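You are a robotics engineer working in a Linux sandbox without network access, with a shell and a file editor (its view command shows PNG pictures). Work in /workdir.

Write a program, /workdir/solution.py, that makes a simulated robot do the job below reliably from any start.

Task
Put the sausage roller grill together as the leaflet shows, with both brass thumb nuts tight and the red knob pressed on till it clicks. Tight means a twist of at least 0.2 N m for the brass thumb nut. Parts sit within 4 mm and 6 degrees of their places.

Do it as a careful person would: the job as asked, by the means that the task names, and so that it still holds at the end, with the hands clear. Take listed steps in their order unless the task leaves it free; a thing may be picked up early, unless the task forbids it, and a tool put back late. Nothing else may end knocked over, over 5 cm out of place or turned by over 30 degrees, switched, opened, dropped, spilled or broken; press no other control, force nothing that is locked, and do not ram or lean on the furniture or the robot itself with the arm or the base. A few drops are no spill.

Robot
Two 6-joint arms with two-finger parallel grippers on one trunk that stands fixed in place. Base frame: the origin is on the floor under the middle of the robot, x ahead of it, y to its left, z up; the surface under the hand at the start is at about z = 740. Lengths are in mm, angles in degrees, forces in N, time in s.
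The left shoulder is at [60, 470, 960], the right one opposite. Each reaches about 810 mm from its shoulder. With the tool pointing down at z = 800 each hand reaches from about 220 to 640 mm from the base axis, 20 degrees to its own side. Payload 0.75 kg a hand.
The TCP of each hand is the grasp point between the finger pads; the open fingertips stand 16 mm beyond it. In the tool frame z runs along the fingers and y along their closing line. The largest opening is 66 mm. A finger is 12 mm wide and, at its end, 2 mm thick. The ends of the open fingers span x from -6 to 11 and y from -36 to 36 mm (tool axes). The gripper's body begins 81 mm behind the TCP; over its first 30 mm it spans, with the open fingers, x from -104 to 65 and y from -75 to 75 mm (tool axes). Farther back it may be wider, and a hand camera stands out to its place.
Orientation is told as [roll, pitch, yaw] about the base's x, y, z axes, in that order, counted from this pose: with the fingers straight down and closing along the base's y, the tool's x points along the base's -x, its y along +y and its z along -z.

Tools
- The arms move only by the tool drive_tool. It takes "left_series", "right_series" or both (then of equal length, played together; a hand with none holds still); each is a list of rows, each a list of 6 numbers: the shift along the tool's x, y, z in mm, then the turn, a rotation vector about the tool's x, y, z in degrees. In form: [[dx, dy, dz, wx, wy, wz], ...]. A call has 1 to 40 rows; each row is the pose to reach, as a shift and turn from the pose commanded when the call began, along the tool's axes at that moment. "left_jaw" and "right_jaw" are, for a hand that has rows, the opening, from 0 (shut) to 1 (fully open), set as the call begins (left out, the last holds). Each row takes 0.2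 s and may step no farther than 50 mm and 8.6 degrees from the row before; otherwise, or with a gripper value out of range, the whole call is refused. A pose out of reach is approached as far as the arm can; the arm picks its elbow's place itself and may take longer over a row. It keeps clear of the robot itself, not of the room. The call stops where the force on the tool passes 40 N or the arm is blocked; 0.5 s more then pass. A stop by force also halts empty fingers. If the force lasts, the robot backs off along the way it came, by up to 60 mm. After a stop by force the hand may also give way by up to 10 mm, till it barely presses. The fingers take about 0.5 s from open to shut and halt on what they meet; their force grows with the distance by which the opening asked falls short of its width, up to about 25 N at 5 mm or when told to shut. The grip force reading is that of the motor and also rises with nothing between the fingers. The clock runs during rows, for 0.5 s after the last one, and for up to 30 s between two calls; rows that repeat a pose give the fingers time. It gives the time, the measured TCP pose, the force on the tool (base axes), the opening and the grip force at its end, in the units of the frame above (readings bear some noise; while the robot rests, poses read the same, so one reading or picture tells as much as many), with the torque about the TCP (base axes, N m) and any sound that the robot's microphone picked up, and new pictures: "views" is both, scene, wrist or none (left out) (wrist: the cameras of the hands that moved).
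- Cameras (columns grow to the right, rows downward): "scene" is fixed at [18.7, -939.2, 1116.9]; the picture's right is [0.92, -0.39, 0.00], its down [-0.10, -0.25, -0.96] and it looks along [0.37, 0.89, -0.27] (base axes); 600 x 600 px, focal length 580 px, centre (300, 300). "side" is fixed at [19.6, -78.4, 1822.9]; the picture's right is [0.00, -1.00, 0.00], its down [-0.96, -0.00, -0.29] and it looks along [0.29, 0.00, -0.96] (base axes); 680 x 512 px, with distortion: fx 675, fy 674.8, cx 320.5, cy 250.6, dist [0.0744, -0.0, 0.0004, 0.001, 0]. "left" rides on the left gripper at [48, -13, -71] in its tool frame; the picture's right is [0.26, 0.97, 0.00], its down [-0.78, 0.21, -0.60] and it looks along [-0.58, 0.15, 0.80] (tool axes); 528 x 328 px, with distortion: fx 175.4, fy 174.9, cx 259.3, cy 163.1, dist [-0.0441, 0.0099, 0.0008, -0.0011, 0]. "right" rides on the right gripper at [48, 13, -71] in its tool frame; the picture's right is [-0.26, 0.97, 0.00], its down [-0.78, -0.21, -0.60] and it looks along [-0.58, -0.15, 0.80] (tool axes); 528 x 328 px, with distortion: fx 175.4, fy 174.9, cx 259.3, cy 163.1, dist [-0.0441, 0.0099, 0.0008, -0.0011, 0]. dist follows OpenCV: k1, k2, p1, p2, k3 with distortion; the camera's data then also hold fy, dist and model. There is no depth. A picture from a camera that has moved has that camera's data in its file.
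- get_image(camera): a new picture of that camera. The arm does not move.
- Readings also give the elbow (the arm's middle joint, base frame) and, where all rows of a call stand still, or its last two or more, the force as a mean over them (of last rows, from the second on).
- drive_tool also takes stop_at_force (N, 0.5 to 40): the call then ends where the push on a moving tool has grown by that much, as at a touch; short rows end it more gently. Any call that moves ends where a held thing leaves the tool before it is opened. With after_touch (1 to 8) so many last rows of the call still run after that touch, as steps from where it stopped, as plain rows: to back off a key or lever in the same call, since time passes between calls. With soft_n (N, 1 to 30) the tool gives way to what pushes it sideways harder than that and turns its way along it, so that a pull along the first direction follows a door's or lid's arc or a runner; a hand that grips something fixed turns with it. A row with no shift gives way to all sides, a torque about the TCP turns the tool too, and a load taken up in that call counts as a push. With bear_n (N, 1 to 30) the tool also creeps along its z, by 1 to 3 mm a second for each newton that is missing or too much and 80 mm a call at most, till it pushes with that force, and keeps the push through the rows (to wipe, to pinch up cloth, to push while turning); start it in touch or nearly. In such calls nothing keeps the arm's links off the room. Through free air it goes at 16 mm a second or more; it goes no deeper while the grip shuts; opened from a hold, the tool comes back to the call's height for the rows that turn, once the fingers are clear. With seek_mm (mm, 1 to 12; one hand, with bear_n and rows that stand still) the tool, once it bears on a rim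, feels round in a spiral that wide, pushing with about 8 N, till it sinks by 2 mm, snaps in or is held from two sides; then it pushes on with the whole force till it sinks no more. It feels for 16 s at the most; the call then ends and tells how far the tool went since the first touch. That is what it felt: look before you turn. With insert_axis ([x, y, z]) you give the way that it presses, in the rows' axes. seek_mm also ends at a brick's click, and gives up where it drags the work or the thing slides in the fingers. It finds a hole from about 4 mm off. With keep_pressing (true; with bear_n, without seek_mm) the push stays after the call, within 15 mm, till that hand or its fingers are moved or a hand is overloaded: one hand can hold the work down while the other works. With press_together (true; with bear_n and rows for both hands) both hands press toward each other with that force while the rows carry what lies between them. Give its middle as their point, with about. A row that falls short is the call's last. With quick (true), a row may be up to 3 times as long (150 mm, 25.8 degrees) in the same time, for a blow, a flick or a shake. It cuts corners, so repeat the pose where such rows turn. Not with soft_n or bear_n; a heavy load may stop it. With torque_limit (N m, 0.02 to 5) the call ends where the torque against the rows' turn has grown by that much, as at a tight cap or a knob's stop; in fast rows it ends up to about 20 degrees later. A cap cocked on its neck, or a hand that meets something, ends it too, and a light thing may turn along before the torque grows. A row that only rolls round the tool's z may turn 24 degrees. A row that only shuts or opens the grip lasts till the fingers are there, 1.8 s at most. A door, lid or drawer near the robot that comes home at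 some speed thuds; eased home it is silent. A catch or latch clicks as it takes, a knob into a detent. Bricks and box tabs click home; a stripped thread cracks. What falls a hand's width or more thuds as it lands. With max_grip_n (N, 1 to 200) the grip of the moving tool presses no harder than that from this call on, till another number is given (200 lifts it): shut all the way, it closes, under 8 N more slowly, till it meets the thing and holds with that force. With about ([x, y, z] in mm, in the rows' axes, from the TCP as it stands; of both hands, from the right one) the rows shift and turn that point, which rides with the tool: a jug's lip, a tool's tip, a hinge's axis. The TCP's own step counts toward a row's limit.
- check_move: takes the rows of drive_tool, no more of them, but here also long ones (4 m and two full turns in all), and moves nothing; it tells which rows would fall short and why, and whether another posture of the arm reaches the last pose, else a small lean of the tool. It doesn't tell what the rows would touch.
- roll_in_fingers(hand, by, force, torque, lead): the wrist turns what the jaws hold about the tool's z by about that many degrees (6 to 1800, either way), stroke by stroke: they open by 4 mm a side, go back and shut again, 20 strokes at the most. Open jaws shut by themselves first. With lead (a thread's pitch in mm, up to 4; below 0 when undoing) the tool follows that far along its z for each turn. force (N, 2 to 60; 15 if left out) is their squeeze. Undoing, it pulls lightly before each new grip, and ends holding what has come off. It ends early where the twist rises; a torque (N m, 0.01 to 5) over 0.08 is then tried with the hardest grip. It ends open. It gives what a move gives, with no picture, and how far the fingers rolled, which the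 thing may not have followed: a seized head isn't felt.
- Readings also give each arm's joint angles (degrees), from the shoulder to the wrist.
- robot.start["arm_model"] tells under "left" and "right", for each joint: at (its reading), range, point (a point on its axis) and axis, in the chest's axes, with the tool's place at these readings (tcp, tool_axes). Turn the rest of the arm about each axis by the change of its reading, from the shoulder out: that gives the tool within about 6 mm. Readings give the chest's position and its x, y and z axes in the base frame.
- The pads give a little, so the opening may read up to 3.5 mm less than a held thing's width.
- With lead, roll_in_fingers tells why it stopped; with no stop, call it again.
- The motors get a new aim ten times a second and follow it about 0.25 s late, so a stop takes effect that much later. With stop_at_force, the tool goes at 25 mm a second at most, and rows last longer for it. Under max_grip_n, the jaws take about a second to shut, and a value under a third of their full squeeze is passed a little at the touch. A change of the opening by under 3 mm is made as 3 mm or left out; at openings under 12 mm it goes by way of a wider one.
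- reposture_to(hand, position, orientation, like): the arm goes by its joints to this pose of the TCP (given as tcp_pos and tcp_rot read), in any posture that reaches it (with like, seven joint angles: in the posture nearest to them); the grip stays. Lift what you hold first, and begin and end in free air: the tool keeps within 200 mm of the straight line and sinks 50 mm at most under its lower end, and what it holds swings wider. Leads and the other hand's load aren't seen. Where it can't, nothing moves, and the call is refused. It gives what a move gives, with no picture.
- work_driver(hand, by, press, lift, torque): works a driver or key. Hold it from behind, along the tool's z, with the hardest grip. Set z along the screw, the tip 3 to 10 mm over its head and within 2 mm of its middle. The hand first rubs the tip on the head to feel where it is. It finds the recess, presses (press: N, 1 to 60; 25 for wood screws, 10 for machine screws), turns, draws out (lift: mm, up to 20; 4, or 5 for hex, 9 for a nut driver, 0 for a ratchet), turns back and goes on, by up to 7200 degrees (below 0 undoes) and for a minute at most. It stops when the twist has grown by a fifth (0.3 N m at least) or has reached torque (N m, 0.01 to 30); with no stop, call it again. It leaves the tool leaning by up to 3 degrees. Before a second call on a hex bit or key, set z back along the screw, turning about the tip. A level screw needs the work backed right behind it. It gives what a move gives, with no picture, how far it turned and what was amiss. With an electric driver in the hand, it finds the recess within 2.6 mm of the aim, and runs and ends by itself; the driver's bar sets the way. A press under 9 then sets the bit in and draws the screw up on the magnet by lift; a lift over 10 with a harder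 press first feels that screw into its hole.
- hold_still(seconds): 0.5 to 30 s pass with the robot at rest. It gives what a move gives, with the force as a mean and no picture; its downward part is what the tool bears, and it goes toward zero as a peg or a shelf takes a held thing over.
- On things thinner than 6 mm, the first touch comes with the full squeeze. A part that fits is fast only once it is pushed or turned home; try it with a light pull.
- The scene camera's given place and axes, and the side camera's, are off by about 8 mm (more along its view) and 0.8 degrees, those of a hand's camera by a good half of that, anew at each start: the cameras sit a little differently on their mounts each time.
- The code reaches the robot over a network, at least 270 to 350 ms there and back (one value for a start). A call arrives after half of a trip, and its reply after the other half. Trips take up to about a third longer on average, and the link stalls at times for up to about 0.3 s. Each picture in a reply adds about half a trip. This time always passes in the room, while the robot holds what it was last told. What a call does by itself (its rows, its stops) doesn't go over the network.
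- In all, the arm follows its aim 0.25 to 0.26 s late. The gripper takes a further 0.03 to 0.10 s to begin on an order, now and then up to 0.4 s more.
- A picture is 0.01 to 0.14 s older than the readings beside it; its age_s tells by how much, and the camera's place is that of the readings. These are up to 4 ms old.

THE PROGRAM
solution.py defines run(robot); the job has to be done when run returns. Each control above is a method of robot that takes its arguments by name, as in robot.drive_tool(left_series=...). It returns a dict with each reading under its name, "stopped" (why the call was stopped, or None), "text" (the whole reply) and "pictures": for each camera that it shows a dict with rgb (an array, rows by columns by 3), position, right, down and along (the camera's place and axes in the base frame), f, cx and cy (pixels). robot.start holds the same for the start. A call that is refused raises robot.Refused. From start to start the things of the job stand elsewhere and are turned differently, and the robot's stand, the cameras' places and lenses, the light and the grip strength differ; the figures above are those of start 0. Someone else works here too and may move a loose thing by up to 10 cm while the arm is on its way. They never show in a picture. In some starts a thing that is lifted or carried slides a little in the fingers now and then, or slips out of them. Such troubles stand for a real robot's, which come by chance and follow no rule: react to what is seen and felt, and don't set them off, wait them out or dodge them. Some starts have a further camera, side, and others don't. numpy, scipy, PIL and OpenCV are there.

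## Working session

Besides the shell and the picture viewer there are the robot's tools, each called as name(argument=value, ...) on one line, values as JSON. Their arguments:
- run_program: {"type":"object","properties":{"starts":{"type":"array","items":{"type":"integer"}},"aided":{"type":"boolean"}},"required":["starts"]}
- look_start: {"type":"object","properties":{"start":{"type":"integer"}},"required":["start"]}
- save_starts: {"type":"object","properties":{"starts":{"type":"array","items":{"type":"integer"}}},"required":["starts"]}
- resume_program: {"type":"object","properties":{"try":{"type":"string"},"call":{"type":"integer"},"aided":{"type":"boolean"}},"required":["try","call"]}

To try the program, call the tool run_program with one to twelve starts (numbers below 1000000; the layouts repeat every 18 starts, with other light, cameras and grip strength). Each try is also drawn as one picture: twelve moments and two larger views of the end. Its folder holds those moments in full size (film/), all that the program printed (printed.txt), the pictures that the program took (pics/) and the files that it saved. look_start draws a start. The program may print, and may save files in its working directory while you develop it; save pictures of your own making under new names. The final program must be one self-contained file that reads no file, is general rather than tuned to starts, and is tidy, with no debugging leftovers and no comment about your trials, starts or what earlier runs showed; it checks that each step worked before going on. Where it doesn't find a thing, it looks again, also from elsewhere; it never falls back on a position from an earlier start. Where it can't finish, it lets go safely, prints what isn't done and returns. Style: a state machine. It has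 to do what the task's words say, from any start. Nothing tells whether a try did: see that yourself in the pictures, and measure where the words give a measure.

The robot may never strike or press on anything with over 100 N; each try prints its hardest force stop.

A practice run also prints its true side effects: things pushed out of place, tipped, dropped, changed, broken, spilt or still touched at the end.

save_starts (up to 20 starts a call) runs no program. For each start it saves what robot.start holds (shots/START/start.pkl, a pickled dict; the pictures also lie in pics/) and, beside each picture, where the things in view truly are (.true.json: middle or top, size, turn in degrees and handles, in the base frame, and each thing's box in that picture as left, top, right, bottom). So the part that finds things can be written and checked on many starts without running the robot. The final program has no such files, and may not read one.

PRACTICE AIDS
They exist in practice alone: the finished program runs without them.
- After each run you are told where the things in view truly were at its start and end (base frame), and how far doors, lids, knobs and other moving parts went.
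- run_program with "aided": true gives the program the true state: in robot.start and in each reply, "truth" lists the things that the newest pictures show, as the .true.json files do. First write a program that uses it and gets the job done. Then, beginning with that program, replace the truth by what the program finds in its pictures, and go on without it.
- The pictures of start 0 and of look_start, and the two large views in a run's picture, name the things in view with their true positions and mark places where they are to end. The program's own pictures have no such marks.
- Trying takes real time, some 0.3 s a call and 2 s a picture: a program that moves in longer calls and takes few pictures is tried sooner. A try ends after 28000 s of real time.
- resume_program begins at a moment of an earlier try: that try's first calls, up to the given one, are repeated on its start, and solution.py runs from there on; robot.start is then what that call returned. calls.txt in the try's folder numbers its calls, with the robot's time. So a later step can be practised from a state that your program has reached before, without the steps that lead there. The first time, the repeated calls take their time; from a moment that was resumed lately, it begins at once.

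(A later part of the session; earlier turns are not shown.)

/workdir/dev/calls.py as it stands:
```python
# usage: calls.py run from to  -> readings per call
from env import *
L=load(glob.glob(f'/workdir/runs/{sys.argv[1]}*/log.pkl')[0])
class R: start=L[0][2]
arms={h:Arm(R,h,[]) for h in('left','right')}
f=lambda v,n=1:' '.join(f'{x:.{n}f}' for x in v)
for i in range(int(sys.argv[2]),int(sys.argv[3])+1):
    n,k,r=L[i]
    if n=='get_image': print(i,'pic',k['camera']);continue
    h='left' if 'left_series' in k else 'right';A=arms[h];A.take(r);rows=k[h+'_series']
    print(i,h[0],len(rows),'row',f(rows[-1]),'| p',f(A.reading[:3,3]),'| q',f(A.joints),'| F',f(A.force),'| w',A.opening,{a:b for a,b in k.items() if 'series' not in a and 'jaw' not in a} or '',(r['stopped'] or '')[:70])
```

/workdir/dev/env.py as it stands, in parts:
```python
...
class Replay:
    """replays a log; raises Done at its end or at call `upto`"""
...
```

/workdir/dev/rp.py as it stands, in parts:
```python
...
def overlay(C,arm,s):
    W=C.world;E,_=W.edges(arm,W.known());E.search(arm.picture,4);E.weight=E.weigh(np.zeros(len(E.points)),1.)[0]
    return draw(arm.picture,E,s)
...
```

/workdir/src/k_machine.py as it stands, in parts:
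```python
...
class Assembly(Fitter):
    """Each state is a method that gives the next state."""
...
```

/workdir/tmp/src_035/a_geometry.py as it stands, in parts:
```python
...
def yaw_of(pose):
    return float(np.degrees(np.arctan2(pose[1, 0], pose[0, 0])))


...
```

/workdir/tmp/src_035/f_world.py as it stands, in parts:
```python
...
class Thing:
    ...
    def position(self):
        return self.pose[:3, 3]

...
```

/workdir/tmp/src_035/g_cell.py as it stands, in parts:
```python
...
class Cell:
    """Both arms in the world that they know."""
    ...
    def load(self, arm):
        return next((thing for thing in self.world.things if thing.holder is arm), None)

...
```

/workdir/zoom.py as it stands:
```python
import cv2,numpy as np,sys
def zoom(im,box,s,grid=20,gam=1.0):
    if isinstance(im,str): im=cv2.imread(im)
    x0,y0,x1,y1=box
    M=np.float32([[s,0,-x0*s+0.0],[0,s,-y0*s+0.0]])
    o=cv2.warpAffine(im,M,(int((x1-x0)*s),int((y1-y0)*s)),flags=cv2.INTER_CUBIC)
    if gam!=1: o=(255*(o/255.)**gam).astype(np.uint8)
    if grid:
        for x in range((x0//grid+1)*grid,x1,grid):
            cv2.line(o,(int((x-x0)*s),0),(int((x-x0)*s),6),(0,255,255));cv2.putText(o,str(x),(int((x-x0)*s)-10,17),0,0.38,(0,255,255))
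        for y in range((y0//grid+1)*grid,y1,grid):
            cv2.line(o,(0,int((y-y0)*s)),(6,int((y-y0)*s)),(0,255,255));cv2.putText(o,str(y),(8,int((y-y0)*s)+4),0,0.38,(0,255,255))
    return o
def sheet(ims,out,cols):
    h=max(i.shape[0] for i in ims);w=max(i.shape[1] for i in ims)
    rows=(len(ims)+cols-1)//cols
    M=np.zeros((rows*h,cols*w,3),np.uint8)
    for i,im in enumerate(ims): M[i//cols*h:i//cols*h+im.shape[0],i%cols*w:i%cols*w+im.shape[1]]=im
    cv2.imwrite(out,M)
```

```bash
cd /workdir/dev; export OMP_NUM_THREADS=1 OPENBLAS_NUM_THREADS=1; python calls.py 035_start76 66 116 | cut -c1-170; python rp.py 035_start76 roller1 fetch 3 1.2 70 73 78 80 86 91 2>&1 | tail -3
```

```text
66 l 3 row 10.9 -3.7 -30.9 0.5 -0.0 0.2 | p 508.1 179.8 805.4 | q -27.0 52.9 -23.2 -19.9 53.9 -102.8 | F -0.6 -0.1 -6.2 | w 24.2  
67 pic left
68 r 9 row -133.0 269.9 37.5 -44.3 15.9 -18.1 | p 397.2 -141.2 1008.2 | q 27.3 38.1 -28.2 43.5 92.6 -8.0 | F -8.5 -3.8 -1.3 | w 48.5  
69 l 36 row 143.8 131.6 -116.5 11.5 53.5 -146.0 | p 371.3 86.4 963.7 | q -61.4 21.3 6.7 51.1 35.2 14.5 | F 3.4 -7.7 -3.2 | w 24.2  
70 l 5 row -34.4 -29.1 -15.6 -5.1 -6.4 31.0 | p 328.7 66.5 955.1 | q -66.5 19.3 13.5 63.5 28.6 29.6 | F 3.1 -8.7 -3.1 | w 24.2  
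71 l 3 row -44.2 44.1 35.3 0.4 0.2 -0.0 | p 330.7 -1.5 954.4 | q -70.0 29.7 -1.7 57.6 33.4 35.2 | F -3.1 7.4 -2.0 | w 24.2  
72 pic left
73 r 5 row -49.8 47.9 82.0 -1.7 -0.5 1.7 | p 385.8 -37.9 984.3 | q 37.4 48.3 -40.2 46.9 85.7 1.4 | F 0.0 -0.3 3.1 | w 48.5  
74 pic right
75 r 3 row 0.0 0.0 0.0 0.0 0.0 0.0 | p 385.6 -37.6 983.0 | q 37.4 48.4 -40.2 46.9 85.6 1.3 | F 0.4 0.2 2.2 | w 56.6  
76 r 3 row -1.9 0.3 -48.2 0.3 -0.3 0.2 | p 407.8 -62.8 1013.1 | q 33.8 48.7 -46.4 46.5 92.5 3.6 | F -10.1 -6.5 -2.9 | w 56.6  
77 l 29 row 268.2 -295.4 56.3 69.0 58.4 -125.0 | p 477.0 334.0 800.7 | q -16.4 55.0 -25.2 -3.7 81.5 -12.2 | F 0.2 -0.9 1.0 | w 24.2  
78 pic left
79 l 6 row -8.4 -2.4 26.1 -0.8 -1.5 -0.2 | p 474.9 331.5 773.5 | q -17.0 56.9 -23.3 -3.3 76.5 -12.6 | F 5.6 -1.4 7.7 | w 24.2 {'stop_at_force': 25} 
80 l 2 row -1.0 2.3 -13.9 0.5 -1.6 -0.3 | p 475.1 332.4 773.8 | q -16.9 56.7 -23.0 -3.2 76.2 -12.5 | F 8.0 -3.2 -5.6 | w 24.2  
81 l 3 row 0.0 0.0 0.0 0.0 0.0 0.0 | p 475.8 334.1 774.3 | q -16.7 56.6 -23.0 -3.2 76.2 -12.5 | F 4.5 -0.7 -4.7 | w 50.2  
82 l 3 row -2.2 1.6 -48.6 0.0 -0.5 -0.3 | p 490.9 332.1 815.7 | q -16.4 55.0 -28.9 -3.2 83.7 -12.8 | F 0.8 -0.1 -4.2 | w 50.2  
83 pic left
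84 r 11 row 20.3 -4.4 -96.9 41.5 -20.3 12.9 | p 439.3 -130.6 1062.6 | q 41.3 40.1 -53.1 1.4 97.4 28.0 | F 2.1 0.8 -3.7 | w 65.5  
85 pic right
86 l 8 row 79.4 20.2 -133.0 -4.6 -15.3 15.1 | p 464.8 350.6 974.2 | q -17.8 28.1 -17.1 2.9 83.8 -0.6 | F 8.0 -2.9 1.3 | w 66.0  
87 pic left
88 l 8 row -36.0 -7.4 167.6 4.3 16.9 -14.0 | p 490.8 343.3 815.4 | q -15.3 54.3 -27.5 -2.4 82.8 -10.9 | F 1.6 -0.5 3.5 | w 38.9  
89 pic left
90 l 3 row 2.3 -5.1 31.4 0.0 0.3 0.1 | p 478.3 341.2 785.9 | q -16.0 55.2 -22.9 -2.7 77.3 -11.7 | F 2.9 0.3 2.2 | w 38.9  
91 pic left
92 l 3 row 0.1 0.5 13.4 -0.3 0.2 0.4 | p 473.3 341.8 773.4 | q -16.1 56.1 -21.6 -2.6 75.5 -11.2 | F 2.4 0.2 2.1 | w 38.9  
93 l 4 row 0.0 0.0 0.0 0.0 0.0 0.0 | p 473.3 342.3 773.1 | q -16.1 56.1 -21.6 -2.5 75.5 -11.2 | F -1.6 0.9 6.5 | w 21.8  
94 l 3 row 8.5 -0.0 -43.9 0.4 -1.9 -0.5 | p 473.4 342.1 796.4 | q -16.0 53.7 -22.1 -2.7 78.7 -11.5 | F 1.2 -0.5 0.3 | w 0.0  stopped in row 3 (left hand): the held thing 
95 l 3 row -0.7 3.9 -45.7 0.0 -0.1 -0.5 | p 484.9 342.7 827.9 | q -15.6 53.6 -28.3 -2.5 86.4 -11.7 | F 0.0 -0.4 -4.9 | w 0.0  
96 r 3 row 0.0 0.0 0.0 0.0 0.0 0.0 | p 438.8 -130.6 1069.0 | q 41.4 39.6 -53.5 1.2 97.5 28.0 | F 0.6 0.5 0.0 | w 65.5  
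97 r 4 row -2.9 0.3 -30.7 0.6 1.4 0.1 | p 437.7 -132.6 1102.3 | q 41.3 44.5 -68.6 1.1 108.9 28.0 | F -11.0 -8.3 -8.2 | w 65.5  
98 r 3 row -0.1 -2.5 25.7 -0.3 -1.7 0.3 | p 442.6 -130.3 1065.5 | q 41.3 41.6 -56.2 0.9 99.4 28.1 | F 13.0 10.3 5.7 | w 65.5  
99 pic right
100 l 8 row 109.3 16.3 -191.3 -3.9 -16.9 13.9 | p 455.0 355.9 1052.4 | q -17.4 24.7 -27.3 2.7 97.3 0.1 | F 9.4 -2.1 3.7 | w 66.0  
101 pic left
102 l 3 row 28.1 -19.4 80.1 0.3 -0.4 0.3 | p 418.3 351.9 975.3 | q -19.7 19.5 -5.1 2.8 80.1 -2.6 | F 8.2 -2.1 0.4 | w 66.0  
103 pic left
104 l 5 row -102.9 36.5 -73.4 0.5 -3.0 -0.4 | p 527.9 350.4 1047.6 | q -15.2 37.8 -46.6 2.0 99.1 2.4 | F -10.6 2.5 -4.3 | w 66.0  
105 pic left
106 l 3 row 11.6 -6.3 75.2 -0.7 4.5 0.2 | p 517.0 350.0 977.7 | q -15.8 38.1 -33.4 2.6 89.7 1.3 | F 1.8 -0.5 3.7 | w 66.0  
107 pic left
108 l 8 row -18.3 -12.3 160.1 3.8 16.0 -13.8 | p 522.0 342.7 815.3 | q -14.6 60.6 -39.8 -2.0 88.9 -11.3 | F 2.9 -0.7 2.4 | w 38.9  
109 pic left
110 l 3 row 0.2 -6.0 30.5 0.5 0.2 -0.0 | p 512.4 340.1 787.0 | q -15.0 61.3 -35.2 -2.6 83.5 -11.6 | F 2.4 -0.2 2.1 | w 38.9  
111 pic left
112 l 3 row 0.5 0.5 14.8 -0.4 0.2 0.2 | p 507.1 340.3 772.4 | q -15.1 62.2 -33.7 -2.6 81.6 -11.5 | F 1.9 -1.0 2.7 | w 38.9  
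113 l 4 row 0.0 0.0 0.0 0.0 0.0 0.0 | p 507.4 343.3 771.9 | q -14.9 62.2 -33.7 -2.3 81.7 -11.4 | F -1.9 1.4 6.2 | w 22.3  
114 l 3 row 9.4 0.2 -45.1 0.4 -2.0 -0.5 | p 505.8 341.4 798.8 | q -15.0 59.4 -33.8 -2.5 84.8 -11.7 | F -7.7 2.0 0.1 | w 0.0  stopped in row 3 (left hand): the held thing 
115 l 3 row -1.9 4.1 -31.3 -0.3 1.6 -0.6 | p 517.8 342.5 830.6 | q -14.6 59.6 -40.6 -2.3 92.1 -11.9 | F -11.0 2.8 0.4 | w 0.0  
116 r 3 row 0.0 0.0 0.0 0.0 0.0 0.0 | p 441.7 -131.6 1069.4 | q 41.3 40.9 -55.7 0.7 99.2 28.2 | F -0.8 1.0 0.6 | w 65.5  
Trouble in fetch: the roller was not seen in the other hand
Trouble in fetch: stopped in row 3 (left hand): the held thing left the tool; the commanded pose is now the measured one
end 104 drive_tool
```

View /workdir/tmp/a.png

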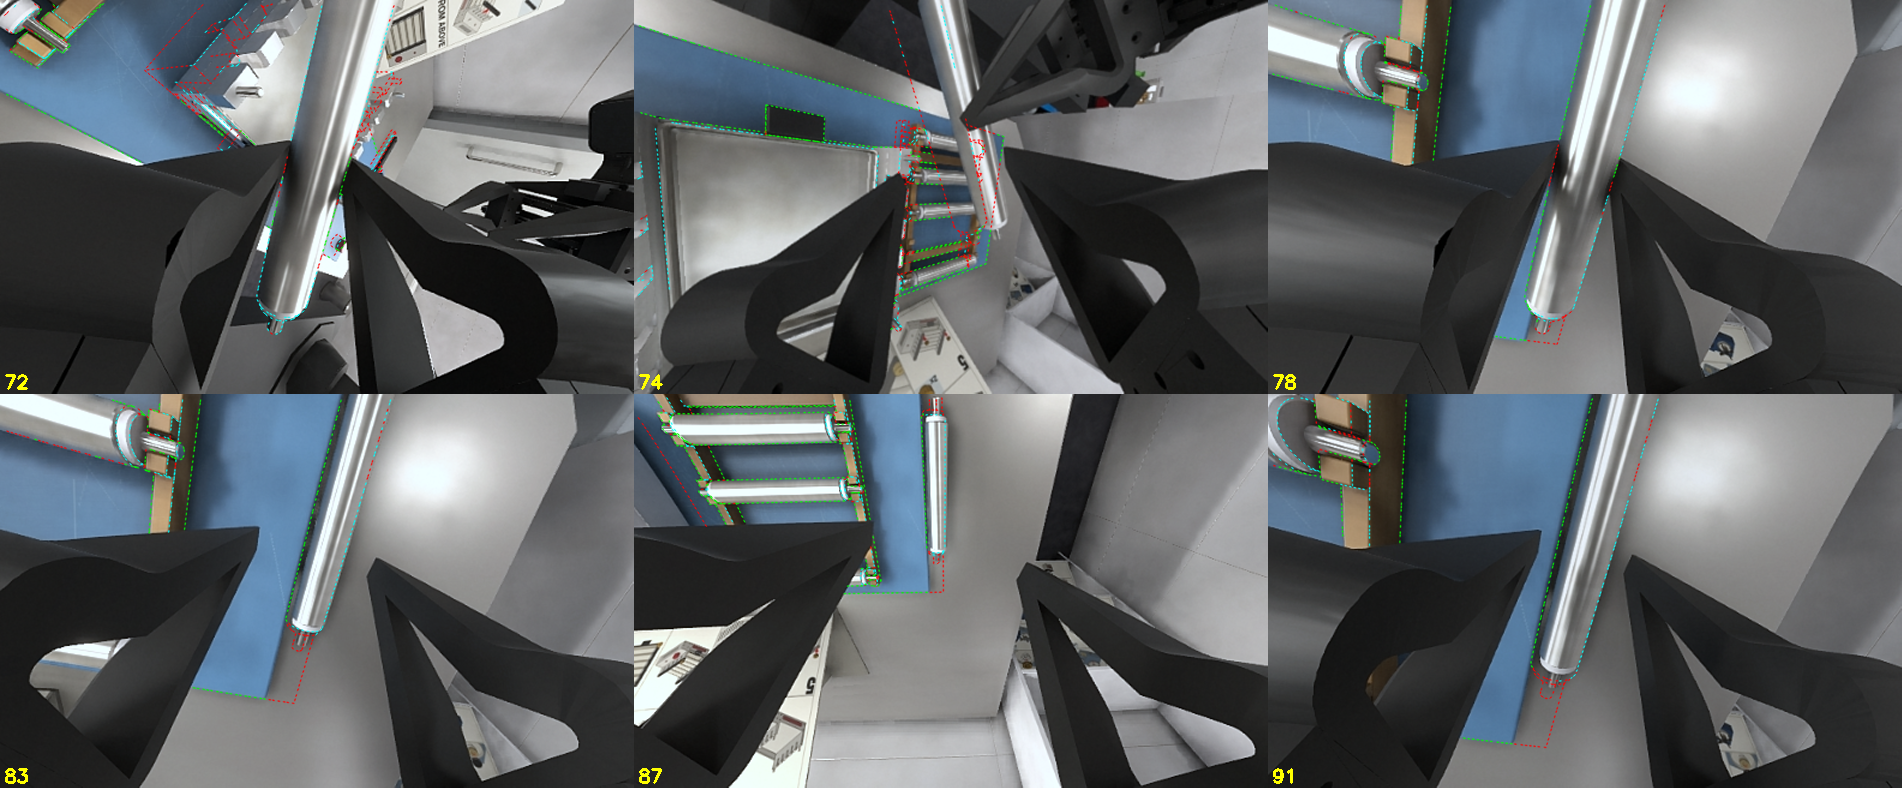

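```bash
cd /workdir; ls runs/035_start76 runs/035_start76/film | head -40; sed -n 1,26p runs/035_start76/log.txt | cut -c1-160; cat src/d_parts.py | sed -n 1,40p; cat dev/drift.py; cat lst.py
```

```text
runs/035_start76:
calls.txt
cp_roller1.pkl
cp_thepan.pkl
cp_thepanin.pkl
cp_trouble114.pkl
cp_trouble130.pkl
cp_trouble147.pkl
cp_trouble196.pkl
cp_trouble209.pkl
cp_trouble224.pkl
cp_trouble74.pkl
cp_trouble94.pkl
film
film.png
log.pkl
log.txt
pics
printed.txt
solution.py

runs/035_start76/film:
00_0s.png
01_26s.png
02_50s.png
03_79s.png
04_109s.png
05_134s.png
06_171s.png
07_204s.png
08_256s.png
09_324s.png
10_383s.png
11_467s.png
  fingers left 0.84 [-5.9  0.1  5.2]
  fingers right 0.84 [ 3.4 -3.6  0.9]
== take_stock the pan 0.0 call 0
      track board 0 0.62/234 49.9 [ 4.1 -5.5 -0.  -0.  -0.  -1.3]
    spotted cradle [446. 169. 764.] 0.70/191
  located cradle [446. 165. 764.] 0 0 0.75/299
      ODD roller 0.32/55
      ODD roller 0.11/34
    spotted body [455. -92. 820.] 0.53/264
  located body [456. -98. 820.] 1 0 0.54/223
    spotted pan [ 485. -332.  761.] 0.64/126
  located pan [ 486. -331.  761.] 0 0 0.81/117
    spotted bar [ 491. -498.  757.] 0.81/84
  located bar [ 490. -498.  757.] 1 0 0.81/106
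    spotted bar [ 600. -451.  757.] 0.79/84
  located bar [ 600. -450.  757.] -3 0 0.81/107
    spotted knob [ 341. -485.  763.] 0.73/33
  located knob [ 339. -485.  763.] 0 0 0.85/40
    spotted nut [ 351. -347.  760.] 0.81/31
  located nut [ 351. -349.  760.] 0 0 0.84/40
    spotted nut [ 305. -237.  760.] 0.78/31
  located nut [ 305. -238.  760.] 0 0 0.84/40
== choose the pan 79.1 call 32
checkpoint thepan call 32
== fetch the pan 79.1 call 32
plan [('r', 0, [-105.0, 3.0, 20.0]), ('r', 0, [-105.0, 3.0, 20.0])]


# ---------------------------------------------------------------- the parts

TABLE_TOP, BOARD_TOP = 740.0, 752.0
BOARD_HALF = np.array([160.0, 440.0])
BODY_HALF = np.array([100.0, 123.5])
WALLS = (-52.5, 117.5)
BAY_MIDDLE, BAY_FLOOR, LIP_TOP, SLOT_BOTTOM, WALL_TOP = 32.5, 46.0, 69.0, 80.0, 108.0
SLOTS = 33.0 * np.arange(-2, 3)
STUD_X, STUD_TOP, PIN_TOP = 90.0, 131.5, 122.0
SPINDLE, BOX_TOP = np.array([-45.1, -94.5, 73.5]), 60.0
ROLLER_RADIUS, PIN_RADIUS, CRADLE_HEIGHT = 12.5, 3.5, 21.5
BAR_HEIGHT, NUT_HEIGHT, NUT_BOSS, NUT_RADIUS, KNOB_HEIGHT, KNOB_RADIUS = 10.5, 16.0, 7.0, 13.0, 21.5, 17.5
FINGERTIP, PAD_MIDDLE = 16.0, 3.0


def rectangle(half, z=0.0):
    return np.array([(-half[0], -half[1], z), (half[0], -half[1], z), (half[0], half[1], z), (-half[0], half[1], z)])


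def board_shape():
    shape = Shape()
    shape.prism(rectangle(BOARD_HALF), (TABLE_TOP - BOARD_TOP) * Z, BLUE, edges=False)
    for z in (0, TABLE_TOP - BOARD_TOP):
        shape.loop(rectangle(BOARD_HALF, z))
    return shape.finish()


def body_shape():
    """x runs from the label to the back, y from the control box to the far wall."""
    shape, (deep, wide), feet = Shape(), BODY_HALF, 5.0
    box_side, bay = WALLS[0] - 6, (WALLS[0] + 6, WALLS[1] - 6)
    shape.box((-deep, deep), (box_side, wide), (feet, BAY_FLOOR), STEEL, edges=False)
    shape.box((-deep, deep), (-wide, box_side), (feet, BOX_TOP), STEEL, edges=False)
    shape.box((deep - 5.4, deep), bay, (BAY_FLOOR, LIP_TOP), STEEL)
    shape.loop(rectangle(BODY_HALF, feet))
    shape.loop(rectangle((deep, (wide + box_side) / 2), BOX_TOP) + (box_side - wide) / 2 * Y)
    shape.loop(rectangle((deep, (bay[1] - bay[0]) / 2), BAY_FLOOR) + BAY_MIDDLE * Y)
    for x in (-deep, deep):
from env import *
for run in sys.argv[1:]:
    out=[]
    for f in glob.glob(f'/workdir/runs/{run}/cp_*.pkl'):
        tag=os.path.basename(f)[3:-4]
        class R: pass
        r=R();r.Refused=KeyError
        A=resume(r,run,tag)
        out.append((r.n,tag,A.board.position[:2].round(1),round(yaw_of(A.board.pose),1),A.body.position[:2].round(1),round(yaw_of(A.body.pose),1)))
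    print(run)
    for o in sorted(out,key=lambda o:o[0]): print('  ',*o)
import json,pickle,glob,sys
import numpy as np
def truth(i):
    T={}
    for f in glob.glob(f'/workdir/shots/{i}/pics/*.true.json'):
        for t in json.load(open(f))['things']:
            T[(t['name'],tuple(t['centre']))]=t
    return [T[k] for k in sorted(T)]
if __name__=='__main__':
  for i in map(int,sys.argv[1:]):
    d=pickle.load(open(f'/workdir/shots/{i}/start.pkl','rb'))
    P=d['pictures']
    print('---',i,d['left_tcp_pos'],d['right_tcp_pos'],d['chest position'],P['scene']['position'],P['scene']['f'],P['scene']['rgb'].shape,P['left']['f'],P['left']['rgb'].shape,'side' in P and (P['side']['position'],P['side']['f']))
    for t in truth(i):
        if 'steel' in t['name'] or 'leaflet' in t['name']: continue
        print('   ',t['name'][-8:],[int(x) for x in t['centre']],int(t['yaw']),t['tilt'] or '',end=';')
    print([(t['centre'],t['yaw']) for t in truth(i) if 'steel' in t['name']][::4])
```

```bash
cd /workdir; cat dev/env.py
```

```text
import sys,glob,pickle,time,os
sys.path[:0]=['/workdir','/workdir/dev']
from base0 import load,Rec,pose as read_pose,down
from zoom import zoom,sheet
for f in sorted(glob.glob('/workdir/src/[a-z]_*.py')): exec(compile(open(f).read(),f,'exec'))
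np.set_printoptions(precision=2,suppress=True,linewidth=200)
def draw(pic,E,s=2,im=None):
    if im is None: im=cv2.resize(np.clip(pic.rgb,0,255).astype(np.uint8)[...,::-1],None,fx=s,fy=s,interpolation=cv2.INTER_CUBIC)
    if E is None: return im
    w=getattr(E,'weight',np.ones(len(E.pixels)))
    for p,n,ww,t in zip(E.pixels,E.normals,w,E.telling):
        q=(p+.5)*s-.5;d=np.array([-n[1],n[0]])*s*.8
        cv2.line(im,tuple(((q-d)*8).astype(int)),tuple(((q+d)*8).astype(int)),((0,255,0) if t else (255,255,0)) if ww>.4 else (0,0,255),1,cv2.LINE_AA,3)
    return im
def log(*a):
    with open('log.txt' if '/runs/' in os.getcwd() else '/dev/stdout','a') as f: print(*a,file=f)
SHOTS=[]
def snap(C,A,tag='',s=1.0):
    W=C.world;E,_=W.edges(A,W.known());E.search(A.picture,4);E.weight=E.weigh(np.zeros(len(E.points)),1.)[0]
    im=draw(A.picture,E,s);cv2.putText(im,tag,(4,int(320*s)),0,.5,(0,255,255));SHOTS.append(im)
    for i in range(0,len(SHOTS),9): sheet(SHOTS[i:i+9],f'sheet{i//9}.png',3)
class Done(Exception): pass
class Replay:
    """replays a log; raises Done at its end or at call `upto`"""
    Refused=type('Refused',(Exception,),{})
    def __init__(s,run,upto=10**9): s.L=load(glob.glob(f'/workdir/runs/{run}*/log.pkl')[0]);s.start=s.L[0][2];s.i=0;s.upto=upto
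    def __getattr__(s,n):
        def f(**k):
            s.i+=1
            if s.i>=min(len(s.L),s.upto+1) or s.L[s.i][0]!=n: raise Done(f'{s.i} {n}')
            return s.L[s.i][2]
        return f
class Rec:
    def __init__(s,robot,n=0):
        s.r=robot;s.start=robot.start;s.Refused=robot.Refused;s.n=n;s.f=open('log.pkl','wb');pickle.dump(('start',{},robot.start),s.f)
    def __getattr__(s,n):
        def f(**k):
            s.n+=1;r=getattr(s.r,n)(**k);pickle.dump((n,k,r),s.f);s.f.flush();return r
        return f
def _shared():
    d={('S',k):v for k,v in SHAPES.items()}
    return d
def _pic(d): return Picture(d)
_init=Picture.__init__
def _keep(s,d): _init(s,d);s.data=d
Picture.__init__=_keep;Picture.__reduce__=lambda s:(_pic,(s.data,))
def save(robot,tag,obj):
    ids={id(v):k for k,v in _shared().items()};ids[id(robot)]='robot'
    class P(pickle.Pickler):
        def persistent_id(s,o): return ids.get(id(o))
    with open(f'cp_{tag}.pkl','wb') as f: P(f).dump((robot.n,obj))
    log('checkpoint',tag,'call',robot.n)
def resume(robot,run,tag):
    sh=_shared();sh['robot']=robot
    class U(pickle.Unpickler):
        def persistent_load(s,k): return sh[k]
        def find_class(s,m,n): return getattr(robot,'Refused',KeyError) if n=='Refused' else super().find_class(m,n)
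    n,obj=U(open(glob.glob(f'/workdir/runs/{run}*/cp_{tag}.pkl')[0],'rb')).load()
    if robot is not None: robot.n=n
    return obj
def extra(reply): return [l.strip() for l in reply['text'].split('\n') if l.strip() and not l.strip().startswith(('left_','right_','t:','chest'))]
ONLY=[]
def run(robot): Assembly(Rec(robot)).run()
def go_on(robot,run,tag,state,patch=None):
    robot=Rec(robot);A=resume(robot,run,tag)
    if patch: patch(A)
    A.take_stock=getattr(A,state);A.run()
```

```bash
cd /workdir/dev; export OMP_NUM_THREADS=1 OPENBLAS_NUM_THREADS=1; cat > t50.py <<'E'
# overlays of the survey pictures of a run: t50.py run cols scale n
from env import *
import env, rp
run,cols,s,n=sys.argv[1],int(sys.argv[2]),float(sys.argv[3]),int(sys.argv[4])
R=Replay(run,n);R.n=0;env.save=lambda *a:None;ims=[]
ot=Cell.travel
def travel(C,*a,**k):
    if C.looker is not None and C.board.known and (not ims or ims[-1][0]!=R.i):
        im=rp.overlay(C,C.looker,s);cv2.putText(im,str(R.i),(4,im.shape[0]-6),0,.6,(0,255,255),2);ims.append((R.i,im))
        print(R.i,C.looker.name,C.board.position.round(1),round(yaw_of(C.board.pose),1),f'{C.board.agreement:.2f}/{C.board.seen:.0f}',C.looker.offsets.round(1))
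    return ot(C,*a,**k)
Cell.travel=travel
env.log=lambda *a:None
try: Assembly(R).run()
except Done: pass
sheet([i for _,i in ims],'/workdir/tmp/a.png',cols)
E
python t50.py 035_start76 3 1.2 13; python drift.py 035_start76; python - <<'E'
import json,glob
for i in (4,):
  for f in glob.glob(f'/workdir/shots/{i}/pics/*scene*.true.json'):
    for t in json.load(open(f))['things']:
        print(t['name'],t['centre'],t.get('size'),t['yaw'])
E
```

```text
2 right [439.1 -34.5 752. ] 0.4 0.70/248 [ 0.6  0.7  0.4  1.8 -2.6 -1.3]
5 left [442.8 -43.9 752. ] -0.8 0.62/234 [-0.  -0.1 -0.  -2.1  1.1 -1.7]
7 left [445.2 -51.1 752. ] -0.1 0.39/71 [ 0.2 -0.1  0.  -2.4  0.3 -2.1]
10 right [443.7 -79.1 751.9] -0.4 0.61/131 [ 0.6 -0.   0.1  0.5  0.4 -0.4]
13 left [444.4 -80.2 751.9] 0.1 0.34/71 [-0.  -0.1 -0.1 -2.5 -0.1 -2.5]
035_start76
   32 thepan [446.7 -93.4] 0.8 [457.4 -95.1] 0.8
   56 thepanin [447.1 -93.4] 0.7 [457.  -95.2] 0.8
   56 roller1 [447.1 -93.4] 0.7 [457.  -95.2] 0.8
   74 trouble74 [449.1 -92.8] 0.4 [459.  -94.8] 0.4
   94 trouble94 [449.6 -93.7] 0.3 [459.7 -95.5] 0.2
   114 trouble114 [449.4 -93.1] 0.3 [459.4 -94.9] 0.3
   130 trouble130 [449.5 -92.9] 0.3 [459.5 -94.8] 0.2
   147 trouble147 [449.4 -92.9] 0.3 [459.3 -94.6] 0.2
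   196 trouble196 [449.4 -92.9] 0.3 [459.1 -94.4] 0.2
   209 trouble209 [449.4 -92.8] 0.3 [459.2 -94.5] 0.2
   224 trouble224 [449.4 -92.8] 0.3 [459.1 -94.5] 0.1
roller grill body [461.0, -111.0, 818.0] [247.0, 200.0, 132.0] -90.0
grease pan [489.0, -346.0, 762.0] [155.0, 214.0, 20.0] -90.0
steel roller [337.0, 165.0, 774.0] [188.0, 25.0, 25.0] -90.0
steel roller [395.0, 165.0, 774.0] [188.0, 25.0, 25.0] -90.0
steel roller [453.0, 164.0, 774.0] [188.0, 25.0, 25.0] -90.0
steel roller [511.0, 164.0, 774.0] [188.0, 25.0, 25.0] -90.0
steel roller [569.0, 164.0, 774.0] [188.0, 25.0, 25.0] -90.0
black keeper bar [599.0, -468.0, 757.0] [16.0, 200.0, 11.0] -94.0
black keeper bar [490.0, -513.0, 757.0] [16.0, 200.0, 11.0] -90.0
brass thumb nut [308.0, -251.0, 760.0] [27.0, 27.0, 16.0] -76.0
brass thumb nut [352.0, -363.0, 760.0] [27.0, 27.0, 16.0] 82.0
red heat knob [338.0, -499.0, 763.0] [36.0, 36.0, 22.0] -147.0
blue prep board [451.0, -111.0, 746.0] [880.0, 320.0, 12.0] -90.0
roller cradle [452.0, 164.0, 764.0] [180.0, 270.0, 25.0] -90.0
```

View /workdir/tmp/a.png

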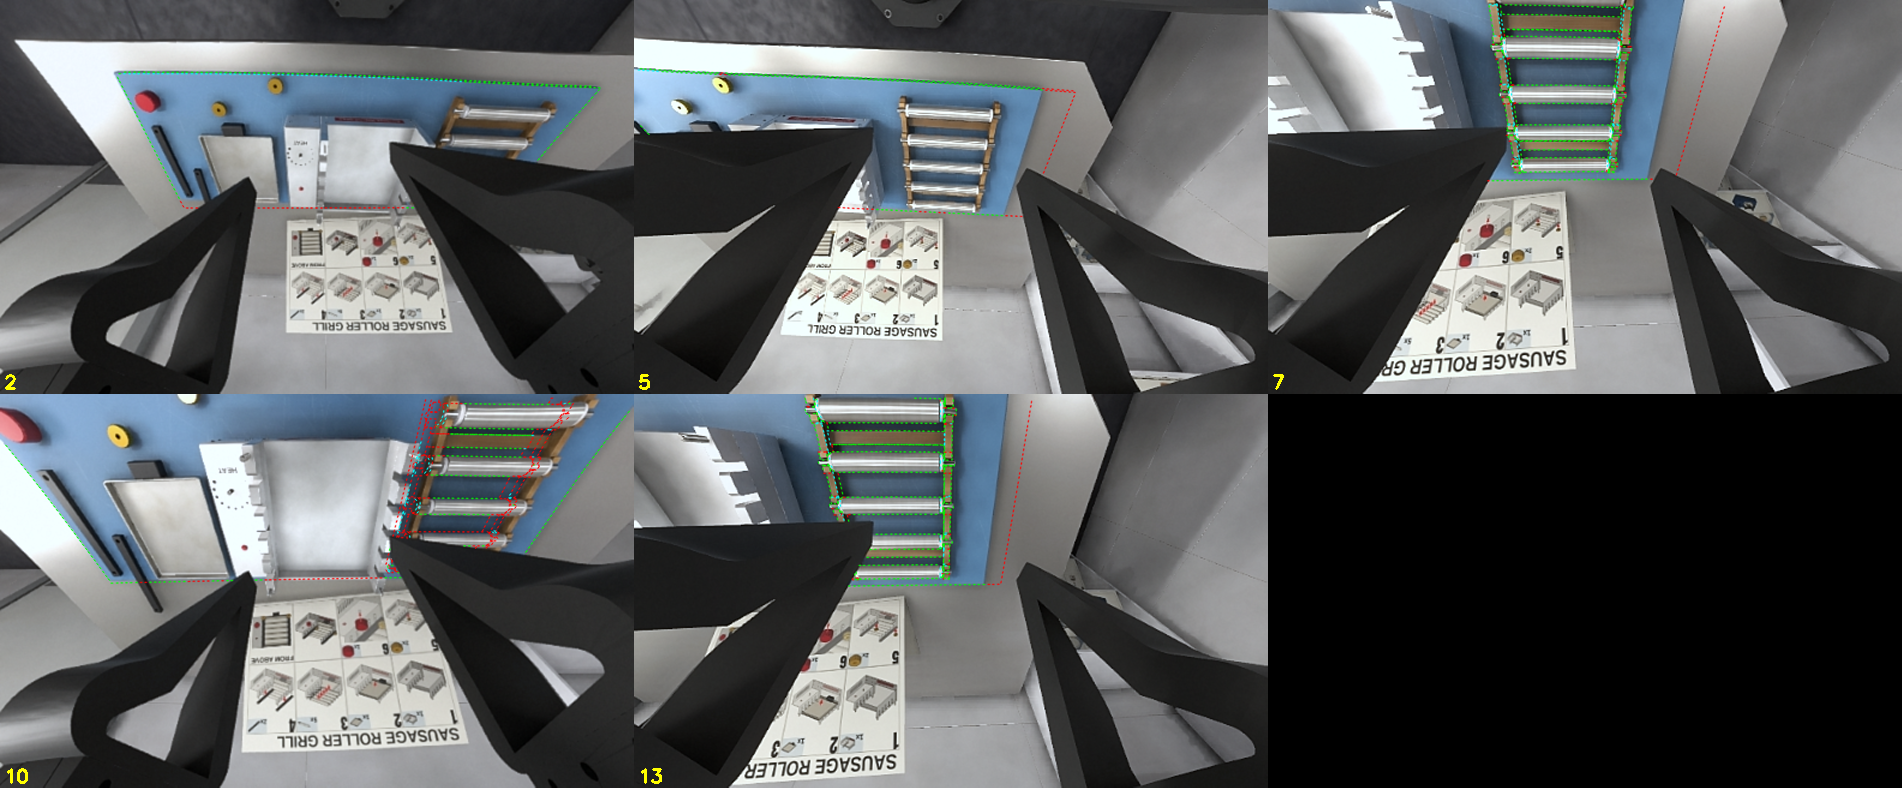

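save_starts(starts=[76,80,82])

```text
shots/76: start.pkl, pics/000_scene.true.json, pics/000_right.true.json, pics/000_left.true.json, pics/000_side.true.json
shots/80: start.pkl, pics/000_scene.true.json, pics/000_right.true.json, pics/000_left.true.json, pics/000_side.true.json
shots/82: start.pkl, pics/000_scene.true.json, pics/000_right.true.json, pics/000_left.true.json, pics/000_side.true.json
```

```bash
cd /workdir; cat src/c_picture.py | sed -n 1,200p
```

```text
# ---------------------------------------------------------------- pictures and edge matching

OPPONENT = np.array([[1 / 3, 1 / 3, 1 / 3], [-1, 0, 1], [-0.5, 1, -0.5]])
OPPONENT_SPREAD = np.array([0.55, 0.16, 0.12])
PEAKS = 4


class Picture:
    """One picture, its lens and the camera pose that came with it."""

    def __init__(self, data):
        self.rgb = np.asarray(data["rgb"], np.float32)[..., :3]
        self.height, self.width = self.rgb.shape[:2]
        self.focal = np.array([data["f"], data.get("fy", data["f"])], float)
        self.centre = np.array([data["cx"], data["cy"]], float) - 0.5
        self.dist = np.array(data.get("dist", np.zeros(5)), float)
        left, _, right = np.linalg.svd(np.c_[data["right"], data["down"], data["along"]])
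        self.given = frame(data["position"], left @ right)
        level = self.rgb.mean(2)
        grey = (np.ptp(self.rgb, axis=2) < 0.25 * level) & (level > 50) & (self.rgb.max(2) < 245)
        if grey.sum() > 2000:
            cast = np.median(self.rgb[grey] / level[grey, None], axis=0)
            self.rgb = self.rgb / cast.astype(np.float32)
        smooth = cv2.GaussianBlur(self.rgb @ OPPONENT.T.astype(np.float32), (0, 0), 0.7)
        self.level = cv2.GaussianBlur(smooth[..., 0], (0, 0), 2.5) + 15
        self.opponent = smooth
        self.slope = [cv2.Sobel(smooth, cv2.CV_32F, dx, 1 - dx, ksize=3, scale=1 / 8) / self.level[..., None]
                      for dx in (1, 0)]

    def project(self, points):
        """The pixels of points given in the camera's frame."""
        x, y = (points[..., :2] / np.maximum(points[..., 2:], 1e-3)).T
        k1, k2, p1, p2, k3 = self.dist
        r2 = np.minimum(x * x + y * y, 9.0)
        gain = 1 + r2 * (k1 + r2 * (k2 + r2 * k3))
        bent = np.array([x * gain + 2 * p1 * x * y + p2 * (r2 + 2 * x * x),
                         y * gain + 2 * p2 * x * y + p1 * (r2 + 2 * y * y)]).T
        return bent * self.focal + self.centre

    def rays(self, pixels):
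        """The directions of pixels in the camera's frame."""
        pixels = np.atleast_2d(pixels).astype(float)
        rays = np.c_[(pixels - self.centre) / self.focal, np.ones(len(pixels))]
        for _ in range(8):
            rays[:, :2] += (pixels - self.project(rays)) / self.focal
        return rays

    def shows(self, pixels, border=3):
        return ((pixels > border) & (pixels < [self.width - 1 - border, self.height - 1 - border])).all(-1)

    def looks_like(self, material):
        """Which pixels could show a material."""
        level = self.opponent[..., 0]
        tint = self.opponent[..., 1:] / (level[..., None] + 15) / [0.25, 0.1]
        coloured = np.array([BLUE, BRASS, RED, WOOD])
        strength = tint @ unit(COLOURS[coloured] @ OPPONENT[1:].T / [0.25, 0.1]).T
        if material in coloured:
            return (coloured[strength.argmax(-1)] == material) & (strength.max(-1) > (0.9 if material == BLUE else 1.3))
        board = level[strength[..., 0] > 2]
        board = np.median(board) if len(board) > 500 else 0.8 * np.median(level)
        if material == BLACK:
            return (level < 0.95 * board) & (strength.max(-1) < 1.6)
        return (level > 0.75 * board) & (strength.max(-1) < 1.1)

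    def beyond_board(self):
        """One for the pixels that do not lie well inside the outline of the board's blue."""
        blue = cv2.morphologyEx(self.looks_like(BLUE).astype(np.uint8), cv2.MORPH_OPEN, np.ones((3, 3)))
        _, labels, stats, _ = cv2.connectedComponentsWithStats(blue)
        areas, inside = np.r_[0, stats[1:, cv2.CC_STAT_AREA]], np.zeros(blue.shape, np.float32)
        for label in np.flatnonzero(areas > max(150, areas.max() / 8)):
            cv2.fillConvexPoly(inside, cv2.convexHull(cv2.findNonZero((labels == label).astype(np.uint8))), 1)
        return 1 - cv2.erode(inside, np.ones((9, 9)))

    @staticmethod
    def read(image, pixels):
        return cv2.remap(image, pixels.astype(np.float32), None, cv2.INTER_LINEAR, borderMode=cv2.BORDER_REPLICATE)


def cast_all(things, eye, rays):
    """Depth, material and index of the first of the (shape, pose) pairs that each ray meets."""
    depth, material, owner = np.full(len(rays), np.inf), np.zeros(len(rays), int), np.full(len(rays), -1)
    for index, (shape, pose) in enumerate(things):
        local = inverse(pose)
        near, stuff = shape.cast(apply(local, eye), rays @ local[:3, :3].T)
        nearer = near < depth
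        depth[nearer], material[nearer], owner[nearer] = near[nearer], stuff[nearer], index
    return depth, material, owner


class Edges:
    """The model edges that a camera should see, each with the picture's edges that lie near it."""

    def __init__(self, picture, camera, things, wanted, spacing=4.0):
        eye, view = camera[:3, 3], inverse(camera)
        rows = []
        for index in wanted:
            shape, pose = things[index]
            points, steps, kinds, insides = shape.outline(apply(inverse(pose), eye))
            points, steps = apply(pose, points), steps @ pose[:3, :3].T
            local = apply(view, points)
            pixels = picture.project(local)
            along = picture.project(local + 0.01 * steps @ view[:3, :3].T) * 100 - pixels * 100
            length = np.linalg.norm(along, axis=1)
            keep = (local[:, 2] > 8) & picture.shows(pixels) & (length > 0.05)
            keep &= (np.diff(np.cumsum(np.minimum(length, spacing) * keep) // spacing, prepend=0) > 0) | (kinds > 0)
            rows.append((points[keep], pixels[keep], unit(along[keep]), kinds[keep], insides[keep],
                         np.full(keep.sum(), index), np.flatnonzero(keep)))
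        points, pixels, along, kinds, insides, owner, number = (np.concatenate(c) for c in zip(*rows))
        normals = np.c_[-along[:, 1], along[:, 0]]
        count = len(points)
        beside = picture.rays(np.r_[pixels + 1.2 * normals, pixels - 1.2 * normals]) @ camera[:3, :3].T
        depth, material, _ = cast_all(things, eye, np.r_[points - eye, beside])
        distance = np.linalg.norm(points - eye, axis=1)
        keep = (1 - depth[:count]) * distance < 0.6
        ahead, behind = material[count:2 * count], np.where(insides > 0, insides, material[2 * count:])
        self.points, self.pixels, self.normals = points[keep], pixels[keep], normals[keep]
        self.owner, self.number = owner[keep], number[keep]
        local = apply(view, self.points)
        moved = picture.project(local[:, None] + 0.01 * view[:3, :3].T[None]) if len(local) else np.zeros((0, 3, 2))
        self.gain = ((moved - self.pixels[:, None]) * self.normals[:, None]).sum(2) * 100
        self.kinds, self.ahead, self.behind = kinds[keep], ahead[keep], behind[keep]

    def search(self, picture, reach):
        """Looks across each model edge for changes of the colours that should meet there."""
        kinds, ahead, behind = self.kinds, self.ahead, self.behind
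        ticks = np.arange(-reach - 1, reach + 1.1, 0.5)
        spots = self.pixels[:, None] + ticks[None, :, None] * self.normals[:, None]
        slope_x, slope_y = (picture.read(slope, spots) for slope in picture.slope)
        nx, ny = self.normals[:, 0, None, None], self.normals[:, 1, None, None]
        over, along = slope_x * nx + slope_y * ny, slope_y * nx - slope_x * ny
        first, second = COLOURS[ahead] @ OPPONENT.T, COLOURS[behind] @ OPPONENT.T
        change = (first - second) / ((first[:, :1] + second[:, :1]) / 2 + 15)
        change[(np.minimum(ahead, behind) == NOTHING) & (np.maximum(ahead, behind) != BLACK), 0] = 0
        contrast = np.linalg.norm(change / OPPONENT_SPREAD, axis=1)
        self.telling = contrast > 1.1
        blend = change / OPPONENT_SPREAD ** 2 / np.maximum(contrast, 1e-6)[:, None] ** 2
        signed = (np.einsum("ntc,nc->nt", over, blend) - 0.6 * np.abs(np.einsum("ntc,nc->nt", along, blend))) / 0.12
        plain = (np.hypot(over[..., 0], 0.5 * over[..., 1]) - 0.6 * np.hypot(along[..., 0], 0.5 * along[..., 1])) / 0.05
        response = np.where(self.telling[:, None], signed, plain)
        dark = kinds == DARK_LINE
        if dark.any():
            grey = picture.read(picture.opponent[..., 0], spots[dark])
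            sides = np.minimum(np.roll(grey, 6, axis=1), np.roll(grey, -6, axis=1))
            depth = cv2.GaussianBlur(grey, (7, 1), 2.0, sigmaY=0)
            valley = (depth <= np.roll(depth, 1, axis=1)) & (depth < np.roll(depth, -1, axis=1))
            response[dark] = np.where(valley, (sides - grey) / (sides + 15) / 0.15, 0)
        left, middle, right = response[:, :-2], response[:, 1:-1], response[:, 2:]
        height = np.where((middle >= left) & (middle > right) & (middle > 0.12), middle, 0)
        height *= picture.shows(spots[:, 1:-1], 1)
        border = (np.minimum(ahead, behind) == NOTHING) & (np.maximum(ahead, behind) == BLUE)
        if reach > 6 and border.any():
            height[border] *= picture.read(picture.beyond_board, spots[border, 1:-1])
        exact = ticks[1:-1] + 0.25 * (right - left) / np.maximum(2 * middle - left - right, 1e-6)
        if dark.any():
            left, middle, right = depth[:, :-2], depth[:, 1:-1], depth[:, 2:]
            exact[dark] = ticks[1:-1] + 0.25 * (left - right) / np.maximum(left + right - 2 * middle, 1e-6)
        rank = np.argsort(-np.tanh(height) + np.abs(ticks[1:-1]) * 0.3 / reach * (height > 0), axis=1)[:, :PEAKS]
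        self.strengths = np.tanh(np.take_along_axis(height, rank, 1)) ** 2
        self.offsets = np.take_along_axis(exact, rank, 1) * (self.strengths > 0)
        self.telling |= dark

    def jacobian(self, pivot):
        """Pixels across each edge for a twist of its point about the pivot."""
        return np.c_[self.gain, np.cross(self.points - pivot, self.gain) * RAD]

    def weigh(self, shifts, blur):
        """For edges shifted by so many pixels: the weight of each match, its offset and its score."""
        fit = self.strengths * np.exp(-0.5 * ((self.offsets - shifts[..., None]) / blur) ** 2)
        total = fit.sum(-1)
        return total / (total + 0.15), (fit * self.offsets).sum(-1) / (total + 1e-9), np.log1p(total / 0.3)

    def solve(self, jacobian, mean, covariance, blurs, starts=1, noise=2.5, rows=None):
        """The parameters that lay the model's edges best on the picture's, and the information gained."""
        worth = np.where(self.telling, 1.0, 0.6) / noise ** 2 * (1 if rows is None else rows)
        prior = np.linalg.inv(covariance)
        spread = np.random.default_rng(0).standard_normal((starts, len(mean))) @ np.linalg.cholesky(covariance).T
        guesses = (mean + spread) * (np.arange(starts) > 0)[:, None]
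        for step, blur in enumerate(blurs):
            weight, offset, score = self.weigh(guesses @ jacobian.T, blur)
            if step >= len(blurs) // 3 and len(guesses) > 6:
                best = np.argsort(-self.merit(score, worth, guesses - mean, prior))[:max(6, len(guesses) // 2)]
                guesses, weight, offset = guesses[best], weight[best], offset[best]
            weight = weight * worth / max(1.0, blur / 1.5)
            gained = np.einsum("hn,ni->hin", weight, jacobian) @ jacobian
            pull = (weight * offset) @ jacobian + prior @ mean
            guesses = np.linalg.solve(gained + prior, pull[..., None])[..., 0]
        weight, _, score = self.weigh(guesses @ jacobian.T, blurs[-1])
        best = int(np.argmax(self.merit(score, worth, guesses - mean, prior)))
        self.weight = weight[best]
        return guesses[best], gained[best]

    @staticmethod
    def merit(score, worth, away, prior):
        return score @ worth - 0.5 * ((away @ prior) * away).sum(1)
```

```bash
cd /workdir; python - <<'E'
import json,glob
for i in (76,80,82):
  print(i)
  for f in glob.glob(f'/workdir/shots/{i}/pics/*side*.true.json'):
    for t in json.load(open(f))['things']:
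        if 'steel' not in t['name']: print('  ',t['name'],t['centre'],t.get('size'),t['yaw'],t['tilt'])
E
cd dev; export OMP_NUM_THREADS=1 OPENBLAS_NUM_THREADS=1; for r in /workdir/runs/035_*; do r=$(basename $r); echo $r $(grep -m1 "track board" ../runs/$r/log.txt) $(python drift.py $r | sed -n 2p); done
```

```text
76
   roller grill body [461.0, -111.0, 818.0] [247.0, 200.0, 132.0] -90.0 0
   grease pan [489.0, -346.0, 762.0] [155.0, 214.0, 20.0] -90.0 0
   black keeper bar [599.0, -468.0, 757.0] [16.0, 200.0, 11.0] -94.0 0
   black keeper bar [490.0, -513.0, 757.0] [16.0, 200.0, 11.0] -90.0 0
   brass thumb nut [308.0, -251.0, 760.0] [27.0, 27.0, 16.0] -76.0 0
   brass thumb nut [352.0, -363.0, 760.0] [27.0, 27.0, 16.0] 82.0 0
   red heat knob [338.0, -499.0, 763.0] [36.0, 36.0, 22.0] -147.0 0
   roller cradle [452.0, 164.0, 764.0] [180.0, 270.0, 25.0] -90.0 0
   blue prep board [451.0, -111.0, 746.0] [880.0, 320.0, 12.0] -90.0 0
80
   roller grill body [468.0, -99.0, 818.0] [247.0, 200.0, 132.0] -90.0 0
   grease pan [497.0, -333.0, 762.0] [155.0, 214.0, 20.0] -90.0 0
   black keeper bar [500.0, -450.0, 757.0] [16.0, 200.0, 11.0] -90.0 0
   black keeper bar [500.0, -500.0, 757.0] [16.0, 200.0, 11.0] -90.0 0
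   brass thumb nut [305.0, -124.0, 760.0] [27.0, 27.0, 16.0] -12.0 0
   brass thumb nut [349.0, -380.0, 760.0] [27.0, 27.0, 16.0] 51.0 0
   red heat knob [325.0, -507.0, 763.0] [36.0, 36.0, 22.0] 36.0 0
   blue prep board [458.0, -99.0, 746.0] [880.0, 320.0, 12.0] -90.0 0
   roller cradle [457.0, 176.0, 764.0] [180.0, 270.0, 25.0] -90.0 0
82
   roller grill body [533.0, -95.0, 818.0] [247.0, 200.0, 132.0] 80.0 0
   grease pan [549.0, -346.0, 762.0] [155.0, 214.0, 20.0] -90.0 0
   black keeper bar [552.0, -463.0, 757.0] [16.0, 200.0, 11.0] -90.0 0
   black keeper bar [553.0, -513.0, 757.0] [16.0, 200.0, 11.0] -90.0 0
   brass thumb nut [381.0, 9.0, 760.0] [27.0, 27.0, 16.0] 5.0 0
   brass thumb nut [405.0, -506.0, 760.0] [27.0, 27.0, 16.0] -64.0 0
   red heat knob [390.0, -377.0, 763.0] [36.0, 36.0, 22.0] 43.0 0
   roller cradle [507.0, 164.0, 764.0] [180.0, 270.0, 25.0] -90.0 0
   blue prep board [509.0, -111.0, 746.0] [880.0, 320.0, 12.0] -90.0 0
035_start72 track board 0 0.79/245 94.0 [ 2. -0.6 -0. -0. -0. -0.7] 25 thepan [410.6 -59.6] 0.1 [412.8 -67.1] -102.6
035_start74 track board 0 0.77/154 51.6 [ 9.6 -17.2 -0. -0. -0. -3.2] 35 thepan [ 456.3 -104.2] 0.3 [ 465.6 -105. ] 0.3
035_start75 track board 0 0.71/176 53.8 [-4.8 1.4 -0. -0. -0. 1.9] 38 thepan [457.4 -61.4] -0.9 [467. -61.8] -0.9
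035_start76 track board 0 0.62/234 49.9 [ 4.1 -5.5 -0. -0. -0. -1.3] 32 thepan [446.7 -93.4] 0.8 [457.4 -95.1] 0.8
035_start79 track board 0 0.61/170 34.2 [ 8.5 -5.5 -0. -0. -0. -1.8] 67 thepan [512.5 -55.2] 0.6 [522.2 -55.8] 0.6
035_start80 track board 0 0.71/159 47.8 [-4.7 -9.9 -0. 0. -0. 1.3] 39 thepan [ 458.8 -107.4] 0.4 [ 468.3 -107.1] 0.4
035_start82 track board 0 0.68/157 41.0 [ 6. -9.9 -0. -0. -0. 0.1] 27 thepan [ 508.2 -111.9] 1.2 [532.3 -95.7] 170.5
035_start83 track board 0 0.72/166 52.7 [-0.9 -7.5 -0. 0. -0. 0.2] 30 thepan [459.2 -58.5] 0.9 [437.8 -52.3] 116.4
035_start84 track board 0 0.79/243 94.0 [ 2.1 -7.1 -0. 0. -0. -1.3] 27 thepan [403.1 -61.9] 0.9 [413.4 -62.2] 0.9
035_start86 track board 0 0.68/156 43.9 [-3.5 5.3 0. -0. -0. 1.1] 26 thepan [ 462.6 -112.1] 0.0 [480.1 -79.4] 100.7
035_start88 track board 0 0.71/154 45.8 [ 5.7 -11.1 -0. -0. -0. -0.7] 69 thepan [ 510.2 -153.9] -0.1 [ 533.9 -155.5] -3.4
035_start89 track board 0 0.68/206 57.3 [-7.7 1.4 -0. 0. -0. 0.8] 38 thepan [454. 57.2] -1.1 [463.8 56.7] -1.1
```

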